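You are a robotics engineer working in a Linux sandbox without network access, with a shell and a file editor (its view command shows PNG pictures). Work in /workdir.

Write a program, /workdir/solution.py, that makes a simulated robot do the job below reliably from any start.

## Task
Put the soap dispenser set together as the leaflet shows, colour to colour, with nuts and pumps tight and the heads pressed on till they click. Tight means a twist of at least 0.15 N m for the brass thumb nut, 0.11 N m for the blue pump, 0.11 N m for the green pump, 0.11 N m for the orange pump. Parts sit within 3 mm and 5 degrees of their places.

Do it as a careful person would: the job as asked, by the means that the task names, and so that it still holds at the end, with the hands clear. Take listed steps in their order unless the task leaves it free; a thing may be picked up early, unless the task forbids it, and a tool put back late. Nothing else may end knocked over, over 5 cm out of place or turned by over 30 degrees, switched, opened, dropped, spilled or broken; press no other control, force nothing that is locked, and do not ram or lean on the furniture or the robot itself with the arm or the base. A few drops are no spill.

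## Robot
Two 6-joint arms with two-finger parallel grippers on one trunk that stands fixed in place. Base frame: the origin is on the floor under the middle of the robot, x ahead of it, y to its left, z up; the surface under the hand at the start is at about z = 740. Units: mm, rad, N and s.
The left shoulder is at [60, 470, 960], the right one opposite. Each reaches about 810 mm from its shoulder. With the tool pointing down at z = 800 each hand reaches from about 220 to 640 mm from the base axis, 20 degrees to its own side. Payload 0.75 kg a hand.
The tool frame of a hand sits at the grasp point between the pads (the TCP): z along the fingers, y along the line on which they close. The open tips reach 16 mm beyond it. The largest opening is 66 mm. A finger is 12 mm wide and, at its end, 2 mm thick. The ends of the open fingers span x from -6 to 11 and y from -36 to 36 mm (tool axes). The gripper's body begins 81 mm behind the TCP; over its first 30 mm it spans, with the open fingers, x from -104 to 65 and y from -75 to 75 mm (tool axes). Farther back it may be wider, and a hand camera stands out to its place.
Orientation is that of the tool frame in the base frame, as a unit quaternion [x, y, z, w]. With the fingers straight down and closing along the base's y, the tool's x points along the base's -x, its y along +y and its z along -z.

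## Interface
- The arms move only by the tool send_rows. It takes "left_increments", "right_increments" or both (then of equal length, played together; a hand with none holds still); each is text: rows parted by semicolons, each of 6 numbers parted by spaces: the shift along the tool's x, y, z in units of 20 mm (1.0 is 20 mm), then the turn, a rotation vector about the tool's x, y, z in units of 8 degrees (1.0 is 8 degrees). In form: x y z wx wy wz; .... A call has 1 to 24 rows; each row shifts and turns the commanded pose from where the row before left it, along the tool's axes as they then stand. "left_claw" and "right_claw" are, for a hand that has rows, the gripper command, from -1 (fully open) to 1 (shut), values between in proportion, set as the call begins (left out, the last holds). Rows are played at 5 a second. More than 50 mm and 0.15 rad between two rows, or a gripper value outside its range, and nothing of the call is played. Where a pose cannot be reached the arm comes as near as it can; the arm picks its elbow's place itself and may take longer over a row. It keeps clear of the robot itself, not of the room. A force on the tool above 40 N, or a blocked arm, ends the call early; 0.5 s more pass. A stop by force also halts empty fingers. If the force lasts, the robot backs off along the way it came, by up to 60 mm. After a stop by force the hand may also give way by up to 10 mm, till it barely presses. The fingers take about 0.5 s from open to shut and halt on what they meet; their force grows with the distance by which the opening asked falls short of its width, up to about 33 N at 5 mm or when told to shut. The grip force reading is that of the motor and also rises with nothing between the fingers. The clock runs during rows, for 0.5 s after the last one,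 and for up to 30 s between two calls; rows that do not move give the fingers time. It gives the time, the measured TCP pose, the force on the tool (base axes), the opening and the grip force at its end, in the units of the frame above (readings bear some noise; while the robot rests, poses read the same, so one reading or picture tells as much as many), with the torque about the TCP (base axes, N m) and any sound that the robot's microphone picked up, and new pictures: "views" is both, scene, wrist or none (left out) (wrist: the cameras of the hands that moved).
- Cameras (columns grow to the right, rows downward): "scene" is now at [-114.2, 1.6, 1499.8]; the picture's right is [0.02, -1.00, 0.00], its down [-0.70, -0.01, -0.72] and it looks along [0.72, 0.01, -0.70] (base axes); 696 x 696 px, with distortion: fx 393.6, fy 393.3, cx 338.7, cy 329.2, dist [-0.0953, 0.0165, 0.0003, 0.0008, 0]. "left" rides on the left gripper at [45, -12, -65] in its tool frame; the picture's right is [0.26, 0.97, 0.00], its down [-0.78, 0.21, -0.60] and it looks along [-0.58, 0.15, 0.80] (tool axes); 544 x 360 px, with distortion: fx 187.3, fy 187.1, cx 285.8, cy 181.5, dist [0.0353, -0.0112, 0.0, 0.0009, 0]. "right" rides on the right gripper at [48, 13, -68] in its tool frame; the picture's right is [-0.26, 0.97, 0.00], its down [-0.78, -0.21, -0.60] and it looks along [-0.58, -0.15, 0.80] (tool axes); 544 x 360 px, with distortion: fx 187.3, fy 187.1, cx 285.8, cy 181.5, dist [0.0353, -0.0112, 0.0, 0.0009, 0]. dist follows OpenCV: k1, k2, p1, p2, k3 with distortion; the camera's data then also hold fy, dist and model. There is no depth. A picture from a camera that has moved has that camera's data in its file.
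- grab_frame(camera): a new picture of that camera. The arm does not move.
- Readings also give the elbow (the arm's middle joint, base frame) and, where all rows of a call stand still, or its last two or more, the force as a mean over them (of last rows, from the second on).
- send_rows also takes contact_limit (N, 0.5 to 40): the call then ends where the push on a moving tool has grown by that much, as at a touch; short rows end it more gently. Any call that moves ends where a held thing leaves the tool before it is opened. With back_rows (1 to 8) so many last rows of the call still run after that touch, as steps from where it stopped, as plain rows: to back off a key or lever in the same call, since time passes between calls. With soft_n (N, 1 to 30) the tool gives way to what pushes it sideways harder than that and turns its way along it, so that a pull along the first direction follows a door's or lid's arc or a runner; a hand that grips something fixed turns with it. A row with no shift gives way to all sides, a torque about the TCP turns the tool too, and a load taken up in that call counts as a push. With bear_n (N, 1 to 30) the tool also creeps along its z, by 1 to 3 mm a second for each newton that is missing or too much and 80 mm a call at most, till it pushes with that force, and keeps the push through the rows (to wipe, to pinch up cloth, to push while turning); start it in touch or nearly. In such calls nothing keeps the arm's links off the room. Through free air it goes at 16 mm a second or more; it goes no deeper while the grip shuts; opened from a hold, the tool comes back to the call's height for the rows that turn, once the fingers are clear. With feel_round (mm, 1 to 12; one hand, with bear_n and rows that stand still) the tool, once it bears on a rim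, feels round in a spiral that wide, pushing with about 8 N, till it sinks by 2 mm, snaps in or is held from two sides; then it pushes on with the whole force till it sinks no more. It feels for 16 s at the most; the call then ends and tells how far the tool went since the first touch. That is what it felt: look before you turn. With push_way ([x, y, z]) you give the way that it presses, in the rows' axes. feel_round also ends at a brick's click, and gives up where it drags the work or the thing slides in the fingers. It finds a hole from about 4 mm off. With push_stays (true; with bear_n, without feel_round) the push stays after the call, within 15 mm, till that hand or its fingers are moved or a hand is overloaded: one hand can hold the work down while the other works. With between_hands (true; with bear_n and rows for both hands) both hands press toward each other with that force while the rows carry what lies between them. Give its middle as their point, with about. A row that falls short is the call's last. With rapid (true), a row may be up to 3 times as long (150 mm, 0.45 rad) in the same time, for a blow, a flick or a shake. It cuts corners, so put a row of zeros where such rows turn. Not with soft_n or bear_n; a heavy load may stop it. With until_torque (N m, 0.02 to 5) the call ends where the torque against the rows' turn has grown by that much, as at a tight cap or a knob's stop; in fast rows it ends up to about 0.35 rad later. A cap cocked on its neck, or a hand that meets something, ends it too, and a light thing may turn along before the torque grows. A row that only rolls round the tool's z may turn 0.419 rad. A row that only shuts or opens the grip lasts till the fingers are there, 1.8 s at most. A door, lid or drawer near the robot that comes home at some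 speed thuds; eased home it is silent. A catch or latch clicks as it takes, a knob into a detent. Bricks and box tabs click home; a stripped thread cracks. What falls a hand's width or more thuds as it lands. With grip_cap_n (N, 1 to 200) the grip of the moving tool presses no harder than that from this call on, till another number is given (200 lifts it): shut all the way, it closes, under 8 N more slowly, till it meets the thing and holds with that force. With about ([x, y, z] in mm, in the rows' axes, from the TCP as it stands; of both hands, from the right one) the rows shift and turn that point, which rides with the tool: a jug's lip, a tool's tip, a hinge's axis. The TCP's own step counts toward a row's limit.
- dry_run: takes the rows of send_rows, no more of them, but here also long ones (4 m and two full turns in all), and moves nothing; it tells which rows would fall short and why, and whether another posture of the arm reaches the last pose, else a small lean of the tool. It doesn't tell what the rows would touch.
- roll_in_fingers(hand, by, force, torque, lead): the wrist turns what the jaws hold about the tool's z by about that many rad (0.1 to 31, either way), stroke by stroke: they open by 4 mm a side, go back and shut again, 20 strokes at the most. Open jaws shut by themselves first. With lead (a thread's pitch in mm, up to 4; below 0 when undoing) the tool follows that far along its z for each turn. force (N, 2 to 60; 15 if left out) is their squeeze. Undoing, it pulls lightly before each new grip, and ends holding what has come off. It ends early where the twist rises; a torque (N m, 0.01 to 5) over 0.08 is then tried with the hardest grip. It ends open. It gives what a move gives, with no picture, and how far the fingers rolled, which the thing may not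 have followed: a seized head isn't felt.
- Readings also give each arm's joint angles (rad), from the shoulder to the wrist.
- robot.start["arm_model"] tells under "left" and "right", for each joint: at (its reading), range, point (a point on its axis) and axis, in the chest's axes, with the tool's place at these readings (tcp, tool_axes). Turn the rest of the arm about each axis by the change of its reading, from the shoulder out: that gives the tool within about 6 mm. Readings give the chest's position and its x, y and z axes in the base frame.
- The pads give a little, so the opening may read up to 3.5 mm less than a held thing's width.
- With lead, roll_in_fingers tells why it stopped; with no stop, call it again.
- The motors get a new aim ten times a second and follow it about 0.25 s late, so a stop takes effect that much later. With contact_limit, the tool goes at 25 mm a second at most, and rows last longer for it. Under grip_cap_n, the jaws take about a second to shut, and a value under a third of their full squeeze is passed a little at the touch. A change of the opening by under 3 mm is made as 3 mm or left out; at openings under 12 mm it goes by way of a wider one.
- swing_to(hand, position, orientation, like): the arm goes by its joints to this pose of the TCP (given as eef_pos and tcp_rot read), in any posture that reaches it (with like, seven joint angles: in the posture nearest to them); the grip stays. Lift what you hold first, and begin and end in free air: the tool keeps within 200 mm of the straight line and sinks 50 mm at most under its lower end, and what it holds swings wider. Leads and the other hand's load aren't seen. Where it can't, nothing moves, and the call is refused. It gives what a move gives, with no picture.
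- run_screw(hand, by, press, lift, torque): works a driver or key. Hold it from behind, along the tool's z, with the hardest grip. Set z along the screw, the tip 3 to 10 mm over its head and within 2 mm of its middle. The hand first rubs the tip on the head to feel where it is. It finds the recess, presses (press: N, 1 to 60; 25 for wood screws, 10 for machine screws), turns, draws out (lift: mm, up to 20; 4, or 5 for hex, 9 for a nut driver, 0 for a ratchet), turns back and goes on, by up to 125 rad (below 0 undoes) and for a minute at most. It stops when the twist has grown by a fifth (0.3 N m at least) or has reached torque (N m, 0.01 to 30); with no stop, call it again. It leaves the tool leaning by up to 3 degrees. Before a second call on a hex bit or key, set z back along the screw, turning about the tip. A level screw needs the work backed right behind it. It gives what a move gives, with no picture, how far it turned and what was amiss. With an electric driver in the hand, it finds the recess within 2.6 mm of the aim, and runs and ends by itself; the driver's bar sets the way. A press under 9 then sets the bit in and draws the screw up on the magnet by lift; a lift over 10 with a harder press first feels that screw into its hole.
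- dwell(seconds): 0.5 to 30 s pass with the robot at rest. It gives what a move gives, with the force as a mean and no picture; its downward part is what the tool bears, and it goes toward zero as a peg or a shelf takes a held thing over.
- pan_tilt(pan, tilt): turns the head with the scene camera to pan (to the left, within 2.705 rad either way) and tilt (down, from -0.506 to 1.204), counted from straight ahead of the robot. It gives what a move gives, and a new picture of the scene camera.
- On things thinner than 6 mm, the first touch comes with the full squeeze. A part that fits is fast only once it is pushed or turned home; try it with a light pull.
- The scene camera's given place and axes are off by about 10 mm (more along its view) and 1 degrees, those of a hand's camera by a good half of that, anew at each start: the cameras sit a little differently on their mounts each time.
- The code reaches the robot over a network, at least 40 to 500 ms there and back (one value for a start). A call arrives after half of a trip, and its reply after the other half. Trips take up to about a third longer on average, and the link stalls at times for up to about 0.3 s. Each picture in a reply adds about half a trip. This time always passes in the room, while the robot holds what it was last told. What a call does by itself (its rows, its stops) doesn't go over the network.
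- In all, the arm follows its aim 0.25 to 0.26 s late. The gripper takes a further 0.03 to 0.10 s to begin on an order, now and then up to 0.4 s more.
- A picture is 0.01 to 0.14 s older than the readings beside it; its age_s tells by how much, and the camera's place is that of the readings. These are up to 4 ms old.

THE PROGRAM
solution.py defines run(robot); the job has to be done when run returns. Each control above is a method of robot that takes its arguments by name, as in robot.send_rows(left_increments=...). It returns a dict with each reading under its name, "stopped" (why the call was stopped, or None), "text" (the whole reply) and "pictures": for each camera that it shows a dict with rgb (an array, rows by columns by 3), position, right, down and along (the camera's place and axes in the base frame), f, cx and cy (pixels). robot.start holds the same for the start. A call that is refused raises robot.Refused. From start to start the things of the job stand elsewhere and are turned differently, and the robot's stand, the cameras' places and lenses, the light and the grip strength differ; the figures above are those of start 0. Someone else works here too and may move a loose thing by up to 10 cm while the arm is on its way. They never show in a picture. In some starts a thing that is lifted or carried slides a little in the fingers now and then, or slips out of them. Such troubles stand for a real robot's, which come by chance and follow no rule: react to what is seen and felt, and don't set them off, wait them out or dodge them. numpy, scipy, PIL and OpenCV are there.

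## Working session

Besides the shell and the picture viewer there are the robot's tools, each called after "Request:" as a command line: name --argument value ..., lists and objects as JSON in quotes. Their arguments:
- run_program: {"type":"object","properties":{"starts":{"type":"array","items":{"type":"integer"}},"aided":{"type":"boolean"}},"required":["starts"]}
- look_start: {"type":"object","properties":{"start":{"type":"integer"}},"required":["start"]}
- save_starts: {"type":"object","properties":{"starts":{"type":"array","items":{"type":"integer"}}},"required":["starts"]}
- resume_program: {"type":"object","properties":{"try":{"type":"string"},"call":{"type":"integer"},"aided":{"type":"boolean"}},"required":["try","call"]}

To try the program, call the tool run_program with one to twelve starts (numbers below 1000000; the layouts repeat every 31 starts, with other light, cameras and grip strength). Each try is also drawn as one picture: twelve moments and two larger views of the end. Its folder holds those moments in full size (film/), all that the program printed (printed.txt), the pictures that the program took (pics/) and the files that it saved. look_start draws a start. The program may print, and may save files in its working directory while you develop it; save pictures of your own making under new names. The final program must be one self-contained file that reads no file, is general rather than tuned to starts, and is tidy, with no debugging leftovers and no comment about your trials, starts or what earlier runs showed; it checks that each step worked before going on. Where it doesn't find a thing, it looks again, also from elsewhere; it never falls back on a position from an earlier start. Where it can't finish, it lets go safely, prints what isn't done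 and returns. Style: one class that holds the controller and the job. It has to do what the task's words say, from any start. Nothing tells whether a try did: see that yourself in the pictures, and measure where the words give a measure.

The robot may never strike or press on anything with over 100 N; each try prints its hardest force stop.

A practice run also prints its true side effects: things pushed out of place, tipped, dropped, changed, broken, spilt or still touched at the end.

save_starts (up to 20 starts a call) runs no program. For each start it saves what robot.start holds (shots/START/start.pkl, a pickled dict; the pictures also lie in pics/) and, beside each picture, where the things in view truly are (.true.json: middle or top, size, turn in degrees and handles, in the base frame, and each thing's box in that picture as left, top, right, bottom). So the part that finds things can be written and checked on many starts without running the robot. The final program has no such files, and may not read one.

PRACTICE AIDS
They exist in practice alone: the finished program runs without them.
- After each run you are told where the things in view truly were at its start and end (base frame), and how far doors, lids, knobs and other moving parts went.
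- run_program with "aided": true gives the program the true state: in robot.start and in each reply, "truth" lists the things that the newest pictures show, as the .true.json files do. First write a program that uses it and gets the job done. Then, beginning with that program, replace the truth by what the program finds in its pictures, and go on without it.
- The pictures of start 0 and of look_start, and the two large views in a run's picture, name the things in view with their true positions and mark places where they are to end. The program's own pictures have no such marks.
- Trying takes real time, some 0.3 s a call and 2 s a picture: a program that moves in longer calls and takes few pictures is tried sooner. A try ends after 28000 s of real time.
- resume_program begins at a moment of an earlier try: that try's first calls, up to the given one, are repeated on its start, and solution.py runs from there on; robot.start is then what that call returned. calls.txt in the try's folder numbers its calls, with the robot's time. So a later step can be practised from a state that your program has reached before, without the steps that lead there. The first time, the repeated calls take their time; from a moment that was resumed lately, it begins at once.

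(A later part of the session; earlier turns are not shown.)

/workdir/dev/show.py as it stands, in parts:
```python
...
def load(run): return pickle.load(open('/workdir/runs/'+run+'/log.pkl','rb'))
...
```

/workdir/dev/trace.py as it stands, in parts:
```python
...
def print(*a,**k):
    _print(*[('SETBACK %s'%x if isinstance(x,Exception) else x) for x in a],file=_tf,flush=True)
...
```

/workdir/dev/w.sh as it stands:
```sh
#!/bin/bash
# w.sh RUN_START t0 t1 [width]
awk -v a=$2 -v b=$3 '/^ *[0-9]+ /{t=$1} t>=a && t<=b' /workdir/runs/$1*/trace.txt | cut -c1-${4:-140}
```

```bash
cd /workdir; for s in 341 342; do cat runs/077_start$s/printed.txt; python - $s <<'E'
import glob,json,numpy as np,sys
d='runs/077_start'+sys.argv[1]
for f in sorted(glob.glob(d+'/pics/*.json'),key=lambda f:int(f.split('/')[-1].split('_')[0])):
    j=json.load(open(f)); n=int(f.split('/')[-1].split('_')[0])
    if n>330: print(f.split('/')[-1][:-5].replace('_left','L').replace('_right','R'),*np.array(j['position']).round().astype(int),end='; ')
print()
E
done
```

```text
the green bottle isn't held well enough
the stand isn't as it was
the neck bar isn't in the fingers
the orange head isn't as it was
the neck bar can't be got at
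the neck bar can't be got at
the neck bar can't be got at
the neck bar can't be got at
the neck bar can't be got at
Not done: the neck bar can't be got at; not fitted: neck bar, left nut, right nut, blue pump, green pump, orange pump, blue head, green head, orange head
332L 453 510 948; 335L 472 508 907; 337L 470 507 1037; 342L 502 159 973; 344L 502 159 944; 352L 489 167 989; 355L 382 150 855; 357L 381 150 831; 361L 380 124 794; 363L 381 123 847; 366L 556 126 945; 368L 556 195 953; 381R 587 -68 995; 387R 572 5 989; 390R 394 -7 987; 395L 556 127 944; 397L 556 195 953; 400L 551 128 915; 411L 551 126 919; 421L 488 10 1037; 424L 349 33 996; 426L 519 81 1027; 428L 472 64 1035; 432L 266 53 1000; 437R 521 -142 1037; 439R 423 -49 1051; 441R 508 -72 1055; 445R 468 -125 992; 448R 510 -177 990; 452L 578 255 1020; 455L 500 166 1047; 457L 487 100 1021; 459L 480 45 1025; 461L 292 46 986; 467R 377 -109 1000; 470R 488 -124 1028; 473R 375 -32 969; 477R 579 -183 970; 479R 590 -139 963; 487L 363 166 986; 489L 268 151 951; 493L 557 200 993; 499L 591 218 1002; 501L 568 225 1015; 505L 533 67 992; 507L 586 115 1030; 509L 561 178 989; 512L 292 50 986; 514L 203 77 930; 520R 350 -106 969; 522R 353 -65 953; 524R 544 -75 996; 527R 568 -124 1003; 529R 528 -122 1002; 534L 326 60 988; 536L 327 25 988; 538L 534 65 990; 540L 559 111 998; 545L 611 143 997; 549R 486 -94 1029; 551R 425 -90 993; 553R 530 -131 1002; 555R 534 -128 997; 559R 503 -196 992; 565L 418 93 894; 567L 417 95 867; 572L 339 93 1008; 575L 334 83 996; 577L 425 34 1007; 579L 429 177 1011; 581L 334 62 991; 587R 416 -80 993; 589R 379 -84 993; 591R 457 -77 995; 593R 496 -37 995; 595R 422 -35 1011; 599R 502 -236 883; 601R 502 -233 859; 605R 518 -228 817; 607R 520 -228 868; 609R 358 -79 862; 617R 388 -72 1010; 619R 227 -119 1009; 621R 383 -274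 1007; 623R 370 -271 1007; 625R 346 -160 993; 640R 478 -240 875; 642R 514 -250 846; 646R 547 -257 817; 657R 481 -226 952; 659R 456 -299 988; 661R 478 -329 993; 663R 626 -319 991; 665R 656 -417 984; 
the left arm stopped: stopped (left hand): the held thing left the tool; the commanded pose is now the measured one
the blue bottle isn't as it was
the blue bottle isn't as it was
the blue pump isn't as it was
the blue head has slipped in the fingers
the neck bar can't be got at
the neck bar can't be got at
the neck bar can't be got at
Not done: the neck bar can't be got at; not fitted: neck bar, left nut, right nut, blue pump, green pump, orange pump, blue head, green head, orange head
339L 391 53 988; 343L 405 606 986; 345L 403 602 963; 350L 410 604 916; 353L 412 604 967; 358L 415 207 983; 360L 414 208 955; 368L 409 212 995; 372L 305 267 903; 374L 304 267 877; 378L 306 260 832; 380L 305 262 885; 390L 501 193 1053; 392L 503 134 1030; 397L 248 77 1001; 399L 211 164 952; 402L 571 189 1015; 409R 391 -53 1026; 411R 475 -74 999; 413R 511 -73 999; 416R 390 -163 996; 420R 375 -24 1030; 426L 472 206 1054; 428L 449 182 1052; 431L 455 45 1050; 433L 371 86 1030; 438L 396 208 1034; 444R 397 -76 1024; 446R 413 -62 992; 448R 408 -100 998; 450R 481 -99 998; 452R 437 -120 968; 458L 331 208 1007; 460L 444 292 1006; 464L 420 133 1025; 466L 460 186 1023; 468L 451 107 1006; 471L 540 121 997; 473L 398 13 1050; 475L 252 124 995; 477L 247 75 1001; 479L 511 190 1015; 484R 387 -92 994; 487R 410 -33 1009; 489R 481 -70 991; 493R 408 -57 994; 495R 397 -88 1031; 501L 358 141 1032; 503L 360 14 1048; 505L 360 108 1030; 508L 485 149 1000; 510L 446 116 1000; 517R 383 -162 1012; 519R 390 -146 989; 521R 450 -152 997; 524R 389 -93 1025; 526R 508 -116 998; 530L 436 194 986; 535L 437 77 1008; 537L 450 124 1025;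 539L 452 180 1022; 541L 475 283 1008; 544L 464 228 1014; 547L 434 220 1018; 549L 424 216 993; 554L 445 293 1046; 556L 485 317 1006; 558L 508 244 1012; 561L 459 84 1006; 563L 470 187 1022; 566L 473 102 1029; 568L 499 111 1009; 571L 613 594 1030; 574L 580 488 1029; 576L 333 417 1010; 578L 232 194 1030; 580L 178 79 1007; 582L 549 263 1055; 584L 398 639 1014; 586L 358 530 1014; 588L 351 566 1034; 592R 177 -543 1010; 594R 304 -330 1033; 596R 352 -253 1032; 598R 403 -136 1033; 600R 548 -385 1033; 602R 495 -485 1032; 604R 563 -301 1026; 606R 419 -50 1013; 609R 588 -142 1027; 612R 551 -244 1031; 615R 510 -682 1012; 619L 441 160 1008; 621L 440 161 982; 625L 442 162 937; 627L 440 164 1068; 630L 409 168 984; 632L 409 169 956; 641L 400 170 998; 644L 327 70 901; 649L 232 55 1006; 651L 200 114 995; 653L 286 106 1023; 656L 202 61 991; 659L 406 125 1013; 665R 343 -136 1012; 667R 309 -98 1012; 669R 273 -100 1012; 671R 334 -142 1012; 673R 395 -54 1009; 676R 369 -238 886; 678R 370 -237 858; 682R 386 -231 818; 684R 384 -233 867; 687R 365 -97 877; 695R 286 -88 1012; 697R 445 -37 1010; 700R 530 -231 1014; 702R 342 -256 984; 704R 321 -170 991; 707R 334 -207 898; 709R 335 -207 873; 713R 336 -195 829; 715R 336 -195 879; 717R 279 59 877; 728L 238 135 1008; 730L 183 55 1007; 732L 200 21 1006; 734L 277 82 988; 736L 210 86 988; 742R 278 -131 1012; 744R 290 -147 1012; 746R 253 -145 1012; 748R 268 -30 1009; 750R 300 28 1010; 756L 491 420 907; 758L 491 420 881; 762L 494 420 834; 764L 494 421 887; 766L 462 401 881; 770L 446 576 891; 778L 332 615 1010; 780L 383 427 1007; 782L 485 486 991; 784L 415 518 1022; 786L 374 519 1022; 792R 356 -100 895; 794R 358 -102 868; 799R 365 -102 824; 801R 365 -102 875; 805R 376 -245 870; 813R 370 -281 1018; 815R 335 -326 1006; 817R 306 -184 1008; 819R 331 -162 990; 821R 261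 -167 1011; 
```

View /workdir/runs/077_start341/film.png

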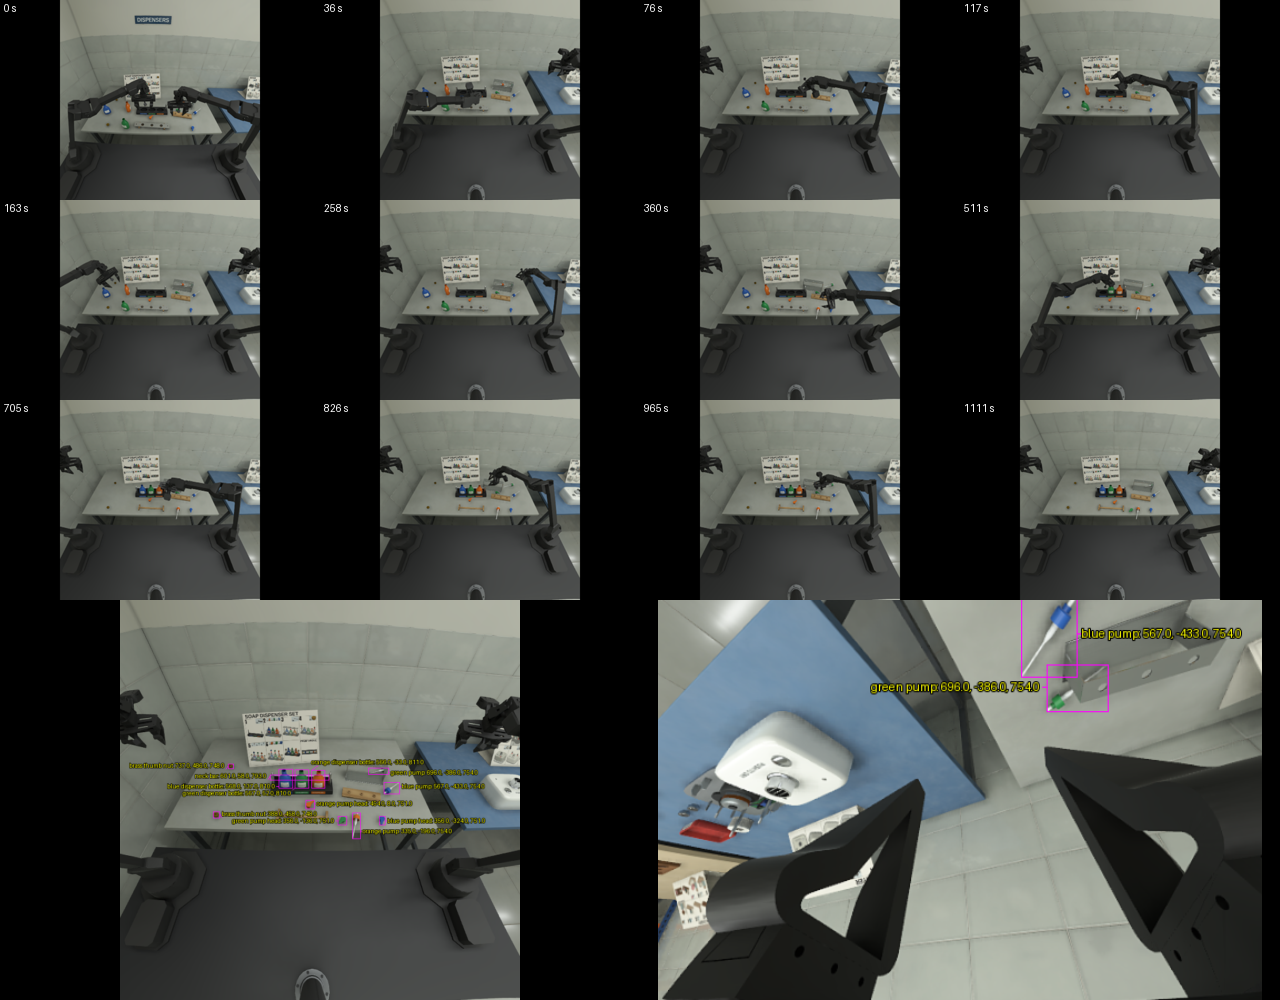

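View /workdir/runs/077_start342/film.png

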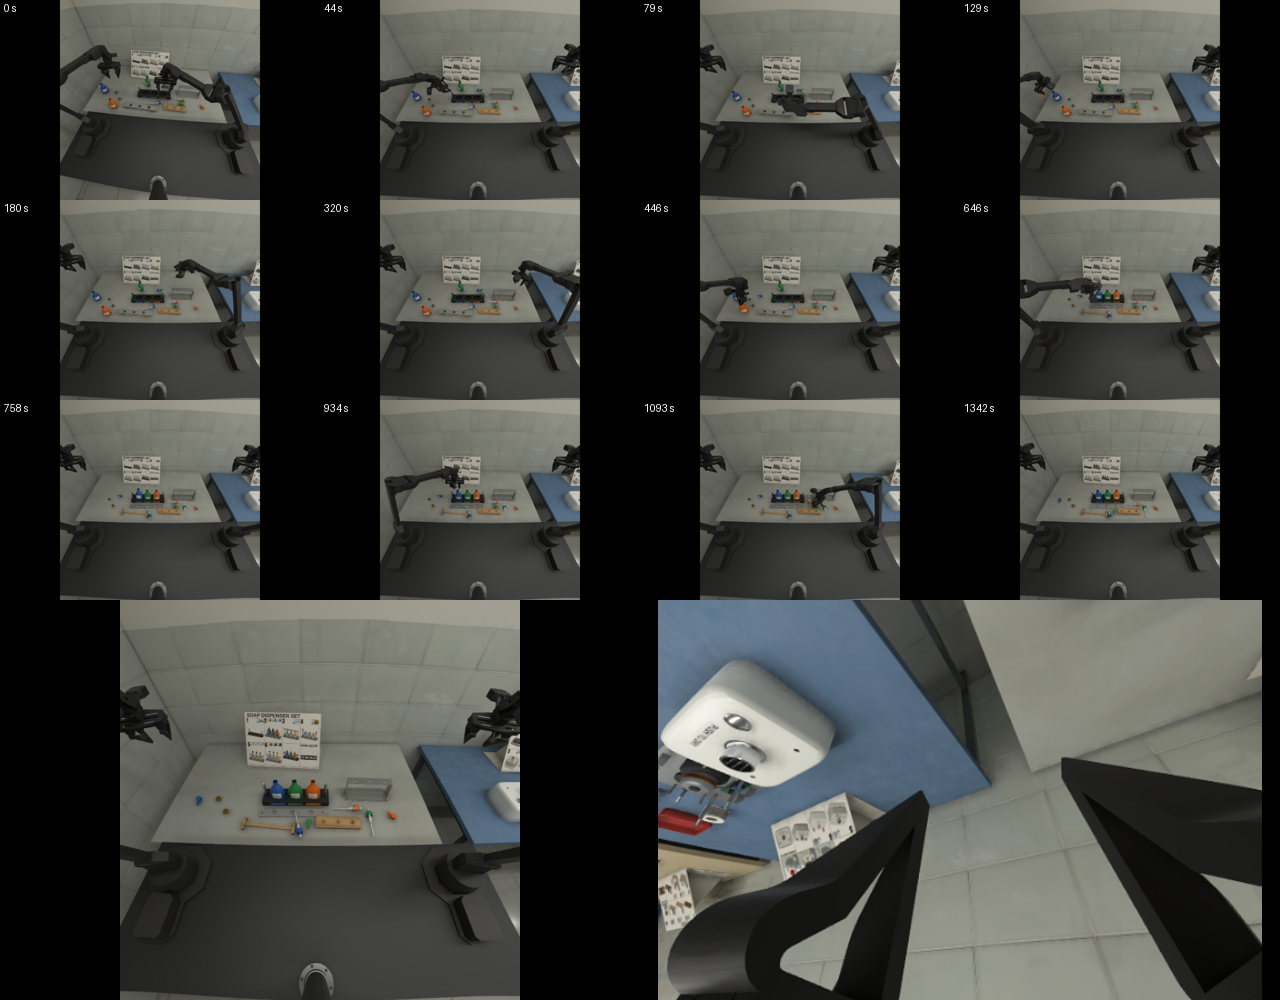

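```bash
cd /workdir && python - <<'E'
import cv2,numpy as np
def m(d,fs,out):
    ims=[cv2.putText(cv2.imread(d+f+'.png'),f,(5,20),0,.6,(0,255,255),2) for f in fs]
    cv2.imwrite(out,np.vstack([np.hstack(ims[i:i+2]) for i in range(0,len(ims),2)]))
m('runs/077_start341/pics/',['361_left','363_left','366_left','368_left','395_left','400_left','411_left','426_left'],'v/m.png')
m('runs/077_start342/pics/',['374_left','378_left','380_left','397_left','399_left','420_right'],'v/m2.png')
E
awk '$2>590 && $2<740' runs/077_start341/calls.txt | awk '{printf "%s %.1f %s; ", $1, $2-p, substr($4,1,2); p=$2}'; echo; echo; awk '$2>655 && $2<720' runs/077_start342/calls.txt | awk '{printf "%s %.1f %s; ", $1, $2-p, substr($4,1,2); p=$2}'; for f in 378 380; do cat runs/077_start342/pics/${f}_left.json; echo; done; for f in 361 363 400 411; do cat runs/077_start341/pics/${f}_left.json; echo; done
```

```text
334 591.2 sw; 335 1.0 sw; 336 1.8 sw; 337 1.7 sw; 338 0.9 se; 339 1.1 sw; 340 2.7 sw; 341 2.8 sw; 342 1.0 sw; 343 0.9 se; 344 1.0 sw; 345 1.9 sw; 346 0.9 se; 347 3.6 sw; 348 1.7 sw; 349 1.8 sw; 350 1.6 sw; 351 0.9 se; 352 2.2 se; 353 0.9 se; 354 2.2 se; 355 1.8 se; 356 0.9 se; 357 5.7 se; 358 0.8 se; 359 5.7 se; 360 1.1 se; 361 5.5 se; 362 1.2 se; 363 5.5 se; 364 1.2 se; 365 1.5 se; 366 0.8 se; 367 1.6 se; 368 1.3 se; 369 1.3 se; 370 0.9 sw; 371 1.7 se; 372 1.3 se; 373 1.4 se; 374 3.5 sw; 375 0.8 se; 376 2.4 sw; 377 2.2 sw; 378 0.9 se; 379 1.7 sw; 380 0.8 se; 381 1.5 sw; 382 0.9 se; 383 1.1 sw; 384 2.6 sw; 385 2.5 sw; 386 0.9 se; 387 1.1 se; 388 3.2 sw; 389 1.7 sw; 390 2.3 sw; 391 0.8 se; 392 1.5 sw; 393 0.8 se; 394 1.4 sw; 395 0.9 se; 396 2.4 sw; 397 2.3 sw; 398 0.9 se; 399 1.0 sw; 400 1.7 sw; 401 0.9 se; 402 2.2 se; 403 4.3 sw; 404 2.4 sw; 405 0.9 se; 406 1.1 sw; 407 1.3 sw; 408 0.9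 se; 409 2.9 sw; 410 0.9 se; 411 1.6 sw; 412 0.9 se; 413 1.8 sw; 414 0.8 se; 415 1.2 se; 416 2.5 sw; 417 1.6 sw; 418 1.4 sw; 419 1.4 sw; 

395 655.1 sw; 396 0.9 se; 397 1.0 sw; 398 0.9 se; 399 1.4 sw; 400 0.9 se; 401 1.2 sw; 402 0.8 se; 403 1.6 sw; 404 0.9 se; 405 3.6 se; 406 2.1 sw; 407 1.9 sw; 408 1.0 sw; 409 1.8 sw; 410 0.8 se; 411 2.3 sw; 412 0.8 se; 413 2.2 sw; 414 2.1 sw; 415 0.9 se; 416 1.6 sw; 417 0.9 se; 418 1.2 sw; 419 0.9 se; 420 4.6 se; 421 2.3 sw; 422 0.8 se; 423 1.5 sw; 424 0.8 se; 425 1.7 sw; 426 0.8 se; 427 1.3 sw; 428 0.8 se; 429 3.2 sw; 430 0.9 se; 431 1.1 se; 432 3.6 sw; 433 1.4 sw; 434 1.5 sw; 435 0.8 se; 436 3.3 sw; {"position": [305.5, 260.5, 832.2], "right": [0.9896, 0.1432, 0.0101], "down": [0.1001, -0.7385, 0.6668], "along": [0.1029, -0.6588, -0.7452], "f": 187.3, "cx": 285.8, "cy": 181.5, "fy": 187.1, "dist": [0.0353, -0.0112, 0.0, 0.0009, 0], "model": "radial", "age_s": 0.022}
{"position": [305.1, 261.5, 884.9], "right": [0.9883, 0.1516, 0.0146], "down": [0.1038, -0.7404, 0.6641], "along": [0.1116, -0.6549, -0.7475], "f": 187.3, "cx": 285.8, "cy": 181.5, "fy": 187.1, "dist": [0.0353, -0.0112, 0.0, 0.0009, 0], "model": "radial", "age_s": 0.028}
{"position": [380.2, 123.5, 794.3], "right": [0.9906, 0.0877, -0.1049], "down": [0.1275, -0.3161, 0.9401], "along": [0.0493, -0.9447, -0.3243], "f": 187.3, "cx": 285.8, "cy": 181.5, "fy": 187.1, "dist": [0.0353, -0.0112, 0.0, 0.0009, 0], "model": "radial", "age_s": 0.087}
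{"position": [381.3, 122.6, 846.7], "right": [0.9911, 0.0951, -0.0934], "down": [0.1186, -0.3106, 0.9431], "along": [0.0607, -0.9457, -0.3192], "f": 187.3, "cx": 285.8, "cy": 181.5, "fy": 187.1, "dist": [0.0353, -0.0112, 0.0, 0.0009, 0], "model": "radial", "age_s": 0.1}
{"position": [550.6, 127.8, 914.6], "right": [0.9819, 0.188, 0.0239], "down": [0.0409, -0.3334, 0.9419], "along": [0.1851, -0.9239, -0.335], "f": 187.3, "cx": 285.8, "cy": 181.5, "fy": 187.1, "dist": [0.0353, -0.0112, 0.0, 0.0009, 0], "model": "radial", "age_s": 0.083}
{"position": [550.8, 125.6, 919.2], "right": [0.9777, 0.2096, 0.0098], "down": [0.0567, -0.3088, 0.9495], "along": [0.2021, -0.9277, -0.3138], "f": 187.3, "cx": 285.8, "cy": 181.5, "fy": 187.1, "dist": [0.0353, -0.0112, 0.0, 0.0009, 0], "model": "radial", "age_s": 0.085}
```

View /workdir/v/m.png

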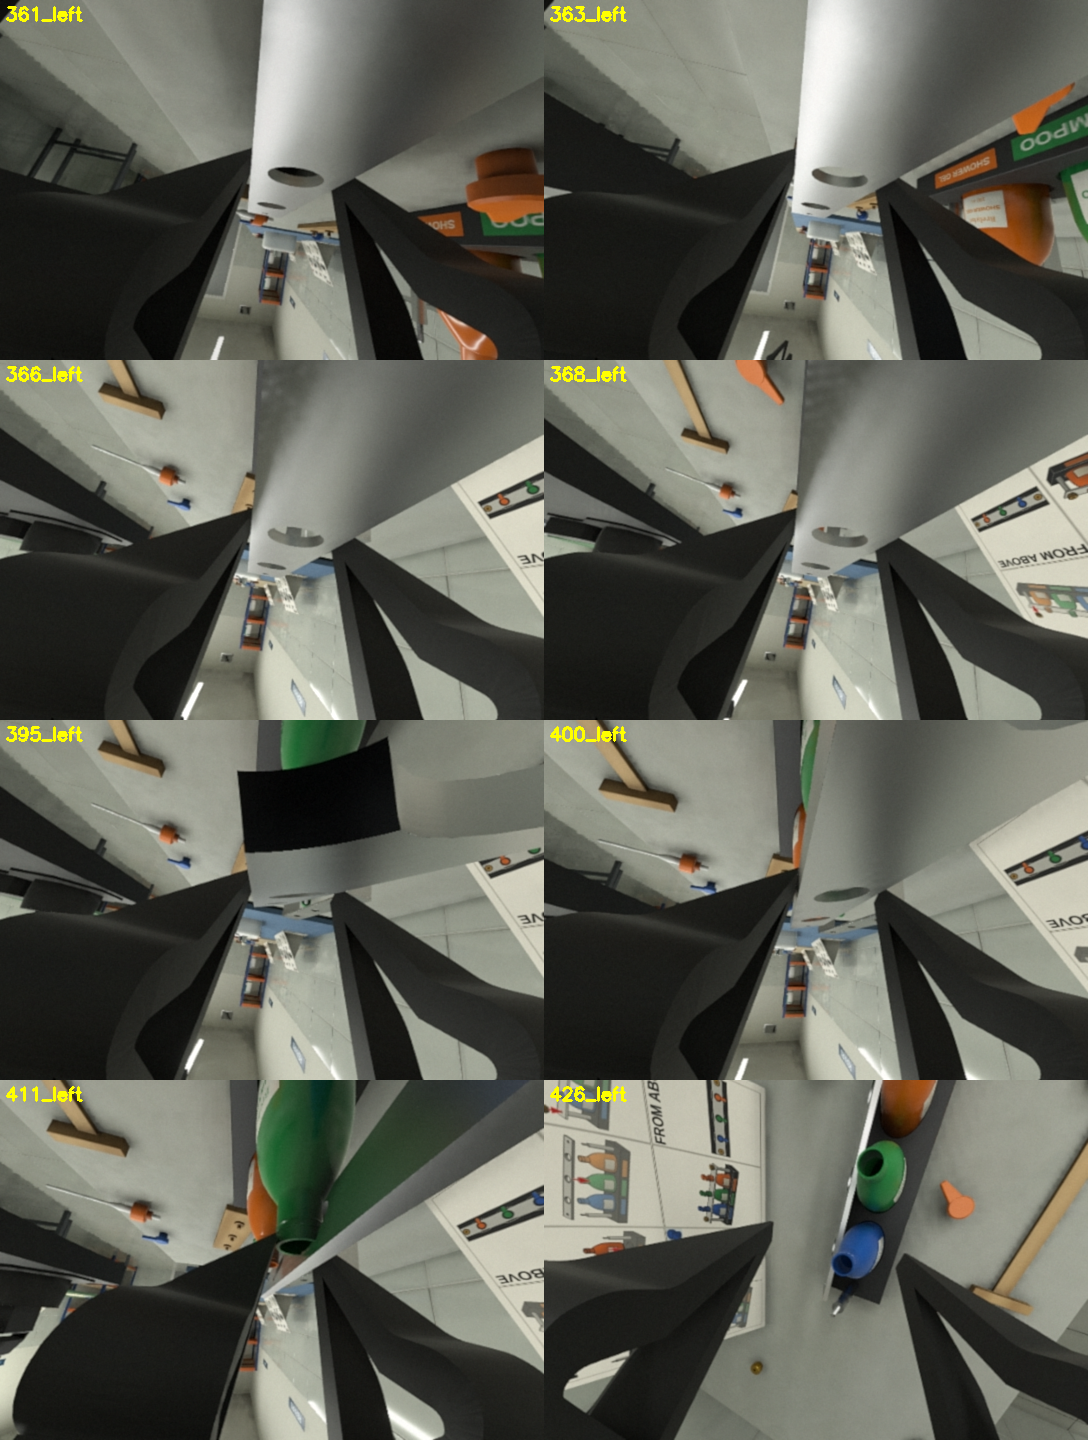

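View /workdir/v/m2.png

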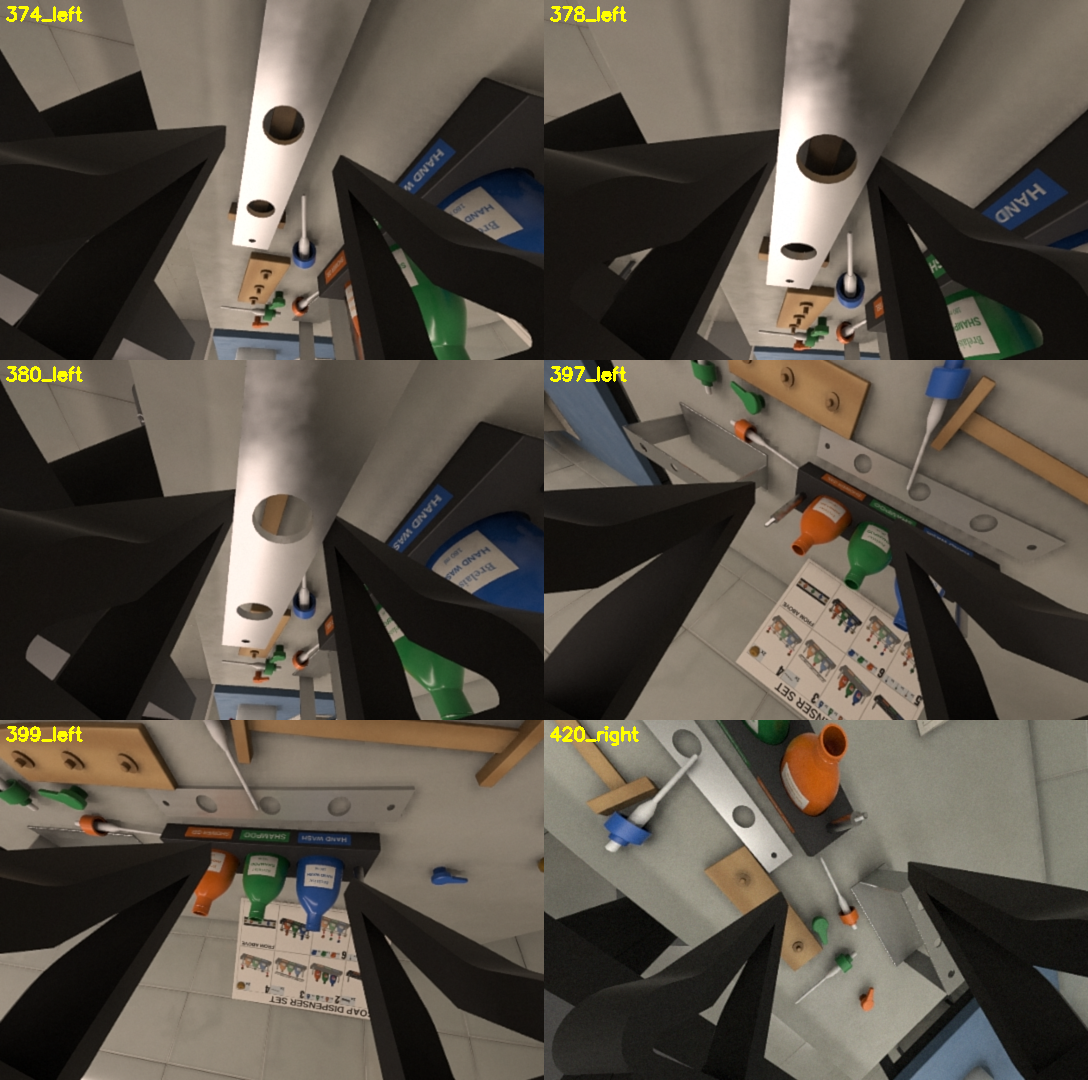

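```bash
cd /workdir && cat dev/trace.py | head -90; grep -l "" runs/0[5-7]*/trace.txt | wc -l; grep -H "left the tool\|isn't in the fingers" runs/0[5-7]*/printed.txt | sed 's/the commanded pose.*//' | cut -c6-170
```

```text
import sys, pickle, time, traceback, base64, zlib
np.set_printoptions(suppress=True,linewidth=200,precision=1)
_print=print; _tf=open('trace.txt','w')
def print(*a,**k):
    _print(*[('SETBACK %s'%x if isinstance(x,Exception) else x) for x in a],file=_tf,flush=True)
STATE=globals().get('STATE'); STOP=globals().get('STOP'); TRIES=globals().get('TRIES',1); SHOTS=globals().get('SHOTS',())
SHN={id(v):k for k,v in {**SHAPES,'leaflet':LEAFLET,'rest':REST}.items()}
SHI={**SHAPES,'leaflet':LEAFLET,'rest':REST}
LOG=[]; CTX=['']; FITS=[]
def tname(n):
    c,k=(n.split()+[''])[:2]
    return {'bottle':c+' dispenser bottle','nut':'brass thumb nut','head':c+' pump head'}.get(k,{'stand':'dispenser stand','rest':'bar rest'}.get(n,n))
def wrapfit(f,tag):
    def g(views,shape,*a,**k):
        fit=f(views,shape,*a,**k)
        if CTX[0]: FITS.append((tag,fit.share,fit.swell))
        if CTX[0] and ('all' in SHOTS or shape.kind in SHOTS or (fit.share<.4 and CTX[0]!='near')):
            v=views if tag=='grip' else views[-1]; c=Record(**vars(v)); c.layers={}; c.match=None; c.rgb=v.rgb.clip(0,255).round().astype('uint8')
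            LOG.append(dict(tag=tag,ctx=CTX[0],view=c,shape=SHN.get(id(shape),'stand'),T=fit.T,share=fit.share,args=[x for x in a if isinstance(x,np.ndarray)],time=CTX[1]))
        return fit
    return g
fit_grip=wrapfit(fit_grip,'grip'); _fit_part=fit_part
class Stop(Exception): pass
class Dev(Assembler):
    def __init__(s,robot):
        super().__init__(robot); s.truth=[]; s.t0=time.time(); s.depth=0; s.calls=0
        if STATE:
            d=pickle.loads(zlib.decompress(base64.b64decode(STATE)))
            for t in d['things'].values(): t.shape=SHI[t.shape]
            vars(s).update(d)
            for t in s.things.values(): t.T[:3,:3]=Rotation.from_matrix(t.T[:3,:3]).as_matrix()
    def p(s,*a): print('%4.0f'%s.reading['time'],' '*s.depth+str(a[0]),*a[1:],flush=True)
    def note(s,r):
        if r.get('truth'): s.truth=r['truth']
        if 'time' in r:
            ex=[l for l in r['text'].split('\n') if ('leant' in l or 'heard' in l or 'touch' in l)]
            if ex: print('     !',*ex)
            if r.get('stopped') and 'torque grew' not in r['stopped']: print('     ! %.0f STOP'%r['time'],sys._getframe(1).f_code.co_name,r['stopped'][:90],*[np.round(r[h+'_eef_pos']) for h in HANDS])
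        return super().note(r)
    def true(s,name,near=None):
        c=[t for t in s.truth if t['name']==tname(name)]
        if not c: return None
        near=s.things[name].T[:3,3] if near is None else near
        return min(c,key=lambda t:np.linalg.norm(np.array(t['centre'])-near))
    def err(s,name):
        t=s.true(name)
        if t is None: return '?'
        th=s.things[name]; sh=STAND if th.shape.kind=='stand' else th.shape
        return '%s l%.0f/%s'%(apply(th.T,(sh.low+sh.high)/2)-t['centre'],lean(th.T),t['tilt'])
    def rel(s,name):
        t,st=s.true(name),s.true('stand')
        if t is None or st is None: return '?'
        R=rot_z(np.radians(st['yaw']+90)); return '%s yaw %s tilt %s stand %s %s'%(R.T@(np.array(t['centre'])-st['centre'])+[0,-SEATS[name][0],63],t['yaw']-st['yaw'],t['tilt'],st['centre'][:2],st['yaw'])
    def checkpoint(s,tag):
        d={k:v for k,v in vars(s).items() if k not in('robot','reading','truth','t0','depth','calls')}
        d['things']={k:Record(**{**vars(t),'shape':SHN[id(t.shape)]}) for k,t in s.things.items()}
        pickle.dump(d,open('state_%07.1f_%s.pkl'%(s.reading['time'],tag.replace(' ','_')),'wb'))
    def measure_grip(s,hand,view):
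        CTX[:]=['grip',s.reading['time']]; a=s.arms[hand]; g=a.grip; n=a.held; FITS.append(('',0,0))
        try: super().measure_grip(hand,view)
        finally:
            CTX[0]=''; d=to_vector(pose(None,-PAD)@a.grip@inverse(g)@pose(None,PAD))
            s.p('grip %.2f/%.1f gap %.1f'%(*FITS[-1][1:],s.gap(hand)),'d',d[:3],np.degrees(d[3:]).round(),'err',s.err(n))
    def refit(s,name,views,*a,**k):
        global fit_part
        CTX[:]=['near' if name!=getattr(s,'subject','') and name!='stand' else 'refit',s.reading['time']]; fit_part=wrapfit(_fit_part,'part'); T=s.things[name].T
        try: ok=super().refit(name,views,*a,**k)
        finally: CTX[0]=''; fit_part=_fit_part
        if not getattr(s,'quiet',0) or not ok.seen: s.p('refit',name,'%.2f/%.1f'%FITS[-1][1:],'d',s.things[name].T[:3,3]-T[:3,3],'err',s.err(name))
        return ok
    def peck(s,hand,goal,*a):
        super().peck(hand,goal,*a); n=s.arms[hand].held
        s.p('peck',(s.tool(hand)@s.arms[hand].grip)[:3,3]-s.seat_of(n)[:3,3])
    def off_seat(s,hand):
        r=super().off_seat(hand)
        if sys._getframe(1).f_code.co_name=='lower_tube': s.p('tube',r,'aim',((s.target(hand)-s.seated(hand))@s.arms[hand].grip)[:3,3],'F',np.array(s.reading[hand+'_wrist_force']))
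        return r
    def swing_round(s,hand,axis,angle,*a,**o):
        r=super().swing_round(hand,axis,angle,*a,**o)
        if 'until_torque' in o and (s.reading['stopped'] or o['until_torque']>SNUG) or not s.quiet or 0: s.p('turn %.0f/%.0f %s gap %.1f/%.0f'%(np.degrees(r),np.degrees(angle),o.get('until_torque',''),s.gap(hand),s.reading[hand+'_finger_force']),s.rel(s.subject),(s.true(s.subject.split()[0]+' bottle') or {}).get('yaw',''))
        return r
    def attempt(s,step,*a):
        tag=step.__name__+' '+(a[0] if a and isinstance(a[0],str) else '')
        if s.things and not (s.fitted and 'keep' in tag) and not (a and a[0] in s.done): s.checkpoint(tag)
        if STOP and STOP in tag and 'keep' not in tag: raise Stop
        if TRIES==1: return step(*a)
        return super().attempt(step,*a)
    def search(s,name):
        try: super().search(name)
132
076_start333/printed.txt:the orange head isn't in the fingers
077_start339/printed.txt:the right arm stopped: stopped in row 5 (right hand): the held thing left the tool; 
077_start341/printed.txt:the neck bar isn't in the fingers
077_start342/printed.txt:the left arm stopped: stopped (left hand): the held thing left the tool; 
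```

```bash
cd /workdir && grep -H "neck bar\|stand isn't" runs/06[1-9]*/printed.txt runs/07*/printed.txt | cut -c6-140 | uniq -c; dev/w.sh 075_start234 0 1 50 | head -3; grep -n "neck bar" runs/075_start234/trace.txt | cut -c1-260 | head -30
```

```text
      1 076_start333/printed.txt:the stand isn't as it was
      1 077_start341/printed.txt:the stand isn't as it was
      1 077_start341/printed.txt:the neck bar isn't in the fingers
      5 077_start341/printed.txt:the neck bar can't be got at
      1 077_start341/printed.txt:Not done: the neck bar can't be got at; not fitted: neck bar, left nut, right nut, blue pump, green pump, oran
      3 077_start342/printed.txt:the neck bar can't be got at
      1 077_start342/printed.txt:Not done: the neck bar can't be got at; not fitted: neck bar, left nut, right nut, blue pump, green pump, oran
59: 432 REACH_FOR neck bar right c3 w42 tilt27 e1.76
60: 442  refit neck bar 0.87/0.1 d [ 0.4 -0.  -0.5] err [ 0.   0.8 -1.5] l0/0
61: 444  refit neck bar 0.89/0.1 d [-0.1  0.3 -0.2] err [-0.1  1.1 -1.6] l0/0
66: 454 SEAT neck bar right c2 w42 tilt27 e0.98
72: 463 RECOVER neck bar
75: 493 SEAT neck bar right c5 w42 tilt27 e0.96
83: 522  LEAVE right neck bar
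85: 526   refit neck bar 0.82/-0.1 d [ 0.1  2.6 -0.4] err [ 0.1 -0.6  0.2] l0/0
86: 526 DONE neck bar [  1.   1. 110.] yaw 0.0 tilt 0 stand [468.0, 0.0] -90.0 bottle  real 774
```

```bash
cd /workdir && grep -H "left the tool\|isn't in the fingers" runs/0[5-7]*/trace.txt | grep SETBACK | sed 's/the commanded pose.*//; s/trace.txt:.*SETBACK//' | cut -c6-150; echo; python - <<'E'
import glob,re
for f in sorted(glob.glob('/workdir/runs/06[1-9]*/trace.txt')+glob.glob('/workdir/runs/07*/trace.txt')):
    L=open(f).read().split('\n')
    a=[i for i,l in enumerate(L) if 'REACH_FOR neck bar' in l]
    if not a: continue
    b=[i for i,l in enumerate(L) if 'DONE neck bar' in l]
    seg=L[a[0]:(b[0] if b else a[0]+80)]
    if '064_' in f or '068' in f or '069' in f or '070' in f: continue
    print(f.split('/')[-2][:3]+f.split('/')[-2][9:], re.findall(r'(left|right) c\d+ w42 (tilt\d+)',seg[0]), 'pecks',sum('peck' in l for l in seg),'stops',sum('STOP' in l for l in seg),'grip',[l.split()[2][:4] for l in seg if ' grip ' in l][:9], [l.split('SETBACK')[1][:32] for l in seg if 'SETBACK' in l], '' if b else 'FAIL')
E
```

```text
052_start62/ the right arm stopped: stopped in row 15 (right hand): the held thing left the tool; 
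052_start63/ the left arm stopped: stopped in row 5 (left hand): the held thing left the tool; 
052_start63/ the left arm stopped: stopped in row 24 (left hand): the held thing left the tool; 
054_start74/ the blue pump isn't in the fingers
057_start90/ the right arm stopped: stopped in row 18 (right hand): the held thing left the tool; 
057_start92/ the left arm stopped: stopped in row 2 (left hand): the held thing left the tool; 
057_start92/ the right arm stopped: stopped in row 23 (right hand): the held thing left the tool; 
057_start92/ the right arm stopped: stopped in row 1 (right hand): the held thing left the tool; 
061_start104/ the left arm stopped: stopped in row 1 (left hand): the held thing left the tool; 
061_start105/ the right arm stopped: stopped in row 17 (right hand): the held thing left the tool; 
061_start105/ the green head isn't in the fingers
063_start153/ the neck bar isn't in the fingers
064_start70/ the right arm stopped: stopped in row 5 (right hand): the held thing left the tool; 
065_start155/ the neck bar isn't in the fingers
065_start159/ the left arm stopped: stopped in row 2 (left hand): the held thing left the tool; 
065_start159/ the left arm stopped: stopped in row 1 (left hand): the held thing left the tool; 
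065_start167/ the left arm stopped: stopped (left hand): the held thing left the tool; 
065_start183/ the left arm stopped: stopped (left hand): the held thing left the tool; 
065_start184/ the orange head isn't in the fingers
067_start173/ the left arm stopped: stopped in row 8 (left hand): the held thing left the tool; 
067_start176/ the right arm stopped: stopped (right hand): the held thing left the tool; 
067_start178/ the green head isn't in the fingers
071_start170/ the left arm stopped: stopped in row 1 (left hand): the held thing left the tool; 
073_start216/ the orange head isn't in the fingers
073_start221/ the left arm stopped: stopped in row 22 (left hand): the held thing left the tool; 
074_start219/ the left arm stopped: stopped in row 5 (left hand): the held thing left the tool; 
075_start236/ the left arm stopped: stopped in row 11 (left hand): the held thing left the tool; 

061103 [('right', 'tilt9')] pecks 1 stops 0 grip ['0.78', '0.70', '0.50', '0.47', '0.59'] [] 
061105 [('left', 'tilt9')] pecks 1 stops 0 grip ['0.95', '0.86', '0.67', '0.64', '0.56'] [] 
061117 [('left', 'tilt9')] pecks 1 stops 0 grip ['0.96', '0.92', '0.66', '0.59', '0.69'] [] 
061118 [('left', 'tilt33')] pecks 5 stops 0 grip ['0.78', '0.83', '0.88', '0.81', '0.89', '0.87'] [] 
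061121 [('right', 'tilt33')] pecks 1 stops 0 grip ['0.77', '0.48', '0.60', '0.45', '0.51', '0.87', '0.61', '0.63', '0.80'] [' the neck bar has slipped in the', ' the neck bar has slipped in the', ' the neck bar has slipped in the', ' the neck bar has slipped in the', ' the neck bar has slipped in the'] 
061122 [('right', 'tilt30')] pecks 5 stops 0 grip ['0.68', '0.61', '0.35', '0.37', '0.39', '0.57', '0.46', '0.62', '0.38'] [' the neck bar has slipped in the', ' the neck bar has slipped in the', ' the neck bar has slipped in the'] 
061123 [('right', 'tilt18')] pecks 1 stops 0 grip ['0.82', '0.86', '0.58', '0.52', '0.64'] [] 
063124 [('left', 'tilt36')] pecks 22 stops 0 grip ['0.61', '0.86', '0.85', '0.84', '0.86', '0.86', '0.86', '0.82', '0.85'] [" the stand isn't as it was", " the neck bar doesn't go in"] 
063128 [('left', 'tilt12')] pecks 3 stops 0 grip ['0.96', '0.89', '0.80', '0.79', '0.85'] [] 
063135 [('right', 'tilt33')] pecks 19 stops 0 grip ['0.70', '0.90', '0.36', '0.36', '0.42', '0.41', '0.40', '0.28', '0.89'] [" the neck bar doesn't go in"] 
063136 [('left', 'tilt9')] pecks 1 stops 0 grip ['0.95', '0.89', '0.70', '0.71', '0.74'] [] 
063137 [('left', 'tilt21')] pecks 1 stops 0 grip ['0.89', '0.82', '0.83', '0.84', '0.82'] [] 
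063152 [('right', 'tilt33')] pecks 23 stops 0 grip ['0.75', '0.39', '0.40', '0.45', '0.41', '0.35', '0.15', '0.45', '0.88'] [" the neck bar doesn't go in"] 
063153 [('right', 'tilt30')] pecks 28 stops 0 grip ['0.78', '0.80', '0.39', '0.40', '0.43', '0.43', '0.42', '0.42', '0.61'] [" the neck bar doesn't go in", ' the neck bar has slipped in the'] FAIL
065155 [('left', 'tilt36')] pecks 0 stops 0 grip ['0.66', '0.86', '0.92', '0.92', '0.31', '0.37', '0.17', '0.21', '0.00'] [" the stand isn't as it was", " the stand isn't as it was", " the stand isn't as it was", " the neck bar isn't in the finge", " the neck bar can't be got at", " the neck bar can't be got at", " the neck bar can't be got at", " the neck bar can't be got at", ' the right arm has no free way'] FAIL
065156 [('left', 'tilt9')] pecks 1 stops 0 grip ['0.94', '0.89', '0.64', '0.66', '0.67'] [] 
065159 [('left', 'tilt12')] pecks 4 stops 0 grip ['0.95', '0.92', '0.73', '0.66', '0.70'] [] 
065163 [('right', 'tilt36')] pecks 16 stops 0 grip ['0.82', '0.76', '0.39', '0.38', '0.40', '0.39', '0.42', '0.31', '0.39'] [" the stand isn't as it was"] 
065166 [('right', 'tilt33')] pecks 3 stops 0 grip ['0.82', '0.77', '0.33', '0.36', '0.39'] [] 
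065167 [('left', 'tilt12')] pecks 5 stops 0 grip ['0.96', '0.84', '0.79', '0.83', '0.77', '0.79'] [] 
065183 [('right', 'tilt33')] pecks 3 stops 0 grip ['0.71', '0.64', '0.31', '0.31', '0.36'] [] 
065184 [('right', 'tilt30')] pecks 2 stops 0 grip ['0.72', '0.64', '0.37', '0.34', '0.39'] [] 
067160 [('left', 'tilt15')] pecks 1 stops 0 grip ['0.67', '0.77', '0.71', '0.72', '0.72'] [] 
067162 [('left', 'tilt15')] pecks 4 stops 0 grip ['0.79', '0.86', '0.70', '0.65', '0.74'] [] 
067168 [('left', 'tilt21')] pecks 3 stops 0 grip ['0.93', '0.83', '0.77', '0.86', '0.73'] [] 
067173 [('left', 'tilt3')] pecks 1 stops 0 grip ['0.96', '0.87', '0.72', '0.94', '0.69'] [] 
067175 [('right', 'tilt27')] pecks 8 stops 0 grip ['0.69', '0.39', '0.38', '0.39', '0.41', '0.29'] [] 
067176 [('left', 'tilt9')] pecks 1 stops 0 grip ['0.95', '0.88', '0.85', '0.68', '0.80'] [] 
067178 [('left', 'tilt27')] pecks 2 stops 0 grip ['0.92', '0.96', '0.77', '0.74', '0.78'] [] 
067186 [('left', 'tilt36')] pecks 10 stops 0 grip ['0.66', '0.73', '0.91', '0.90', '0.89', '0.93', '0.91', '0.44'] [" the stand isn't as it was"] 
071157 [('left', 'tilt18')] pecks 1 stops 0 grip ['0.90', '0.79', '0.75', '0.71', '0.76'] [] 
071158 [('left', 'tilt27')] pecks 4 stops 0 grip ['0.74', '0.82', '0.80', '0.74', '0.83'] [] 
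071161 [('left', 'tilt27')] pecks 16 stops 0 grip ['0.66', '0.67', '0.30', '0.46', '0.54', '0.35', '0.32', '0.66'] [] 
071164 [('left', 'tilt3')] pecks 1 stops 0 grip ['0.90', '0.90', '0.37', '0.45', '0.46'] [] 
071169 [('left', 'tilt15')] pecks 1 stops 0 grip ['0.81', '0.90', '0.81', '0.91', '0.80'] [] 
071170 [('left', 'tilt27')] pecks 1 stops 0 grip ['0.78', '0.88', '0.94', '0.81', '0.94'] [] 
071171 [('right', 'tilt6')] pecks 1 stops 0 grip ['0.74', '0.52', '0.36', '0.30', '0.40'] [] 
071172 [('right', 'tilt27')] pecks 1 stops 0 grip ['0.63', '0.45', '0.35', '0.36', '0.39'] [] 
072165 [('right', 'tilt6')] pecks 1 stops 0 grip ['0.70', '0.45', '0.41', '0.35', '0.48'] [] 
072174 [('left', 'tilt0')] pecks 1 stops 0 grip ['0.90', '0.68', '0.88', '0.77', '0.77'] [] 
072177 [('left', 'tilt9')] pecks 1 stops 0 grip ['0.86', '0.78', '0.81', '0.69', '0.77'] [] 
072179 [('left', 'tilt0')] pecks 1 stops 0 grip ['0.94', '0.83', '0.57', '0.87', '0.70'] [] 
072180 [('left', 'tilt27')] pecks 7 stops 0 grip ['0.78', '0.78', '0.75', '0.74', '0.74', '0.78'] [] 
072181 [('left', 'tilt27')] pecks 2 stops 0 grip ['0.89', '0.68', '0.86', '0.88', '0.89'] [] 
072182 [('left', 'tilt27')] pecks 1 stops 0 grip ['0.83', '0.66', '0.72', '0.73', '0.73'] [] 
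072185 [('right', 'tilt18')] pecks 4 stops 0 grip ['0.77', '0.85', '0.47', '0.49', '0.56'] [] 
073200 [('left', 'tilt18')] pecks 1 stops 0 grip ['0.75', '0.95', '0.72', '0.71', '0.74'] [] 
073216 [('right', 'tilt18')] pecks 1 stops 0 grip ['0.79', '0.90', '0.49', '0.47', '0.55'] [] 
073217 [('left', 'tilt39')] pecks 1 stops 0 grip ['0.62', '0.91', '0.86', '0.89', '0.81'] [] 
073221 [('left', 'tilt9')] pecks 1 stops 0 grip ['0.96', '0.93', '0.79', '0.91', '0.75'] [] 
073229 [('left', 'tilt3')] pecks 1 stops 0 grip ['0.95', '0.88', '0.70', '0.84', '0.64'] [] 
073230 [('left', 'tilt24')] pecks 6 stops 0 grip ['0.87', '0.83', '0.78', '0.82', '0.70', '0.78'] [] 
073233 [('right', 'tilt6')] pecks 1 stops 0 grip ['0.74', '0.62', '0.44', '0.39', '0.49'] [] 
073238 [('left', 'tilt9')] pecks 1 stops 0 grip ['0.94', '0.93', '0.83', '0.66', '0.79'] [] 
074218 [('left', 'tilt3')] pecks 1 stops 0 grip ['0.94', '0.83', '0.65', '0.86', '0.79'] [] 
074219 [('left', 'tilt18')] pecks 0 stops 4 grip ['0.88', '0.81', '0.81', '0.78', '0.80', '0.71', '0.70', '0.54', '0.59'] [' the left arm stopped: stopped i', ' the left arm stopped: stopped i', ' the left arm stopped: stopped i', ' the left arm stopped: stopped i', ' the right nut has slipped in th'] FAIL
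074220 [('left', 'tilt27')] pecks 1 stops 0 grip ['0.81', '0.84', '0.73', '0.72', '0.80'] [] 
074222 [('left', 'tilt15')] pecks 1 stops 0 grip ['0.63', '0.72', '0.61', '0.64', '0.53'] [] 
074223 [('left', 'tilt27')] pecks 1 stops 0 grip ['0.81', '0.69', '0.86', '0.77', '0.89'] [] 
074224 [('left', 'tilt18')] pecks 1 stops 0 grip ['0.81', '0.61', '0.76', '0.84', '0.77'] [] 
074225 [('right', 'tilt27')] pecks 11 stops 0 grip ['0.75', '0.85', '0.46', '0.44', '0.50', '0.56'] [] 
074247 [('right', 'tilt18')] pecks 1 stops 0 grip ['0.84', '0.86', '0.56', '0.45', '0.61'] [] 
075226 [('left', 'tilt9')] pecks 1 stops 0 grip ['0.66', '0.51', '0.74', '0.95', '0.71'] [] 
075227 [('right', 'tilt6')] pecks 1 stops 0 grip ['0.71', '0.47', '0.43', '0.52', '0.51'] [] 
075228 [('right', 'tilt27')] pecks 4 stops 0 grip ['0.73', '0.76', '0.47', '0.47', '0.54'] [] 
075232 [('left', 'tilt27')] pecks 1 stops 0 grip ['0.74', '0.83', '0.76', '0.79', '0.83'] [] 
075234 [('right', 'tilt27')] pecks 1 stops 0 grip ['0.77', '0.50', '0.44', '0.43', '0.46', '0.43', '0.48'] [" the stand isn't as it was"] 
075235 [('left', 'tilt3')] pecks 1 stops 0 grip ['0.94', '0.66', '0.57', '0.92', '0.67'] [] 
075236 [('left', 'tilt0')] pecks 1 stops 0 grip ['0.91', '0.69', '0.82', '0.74', '0.77'] [] 
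075250 [('left', 'tilt18')] pecks 1 stops 0 grip ['0.89', '0.83', '0.74', '0.85', '0.76'] [] 
```

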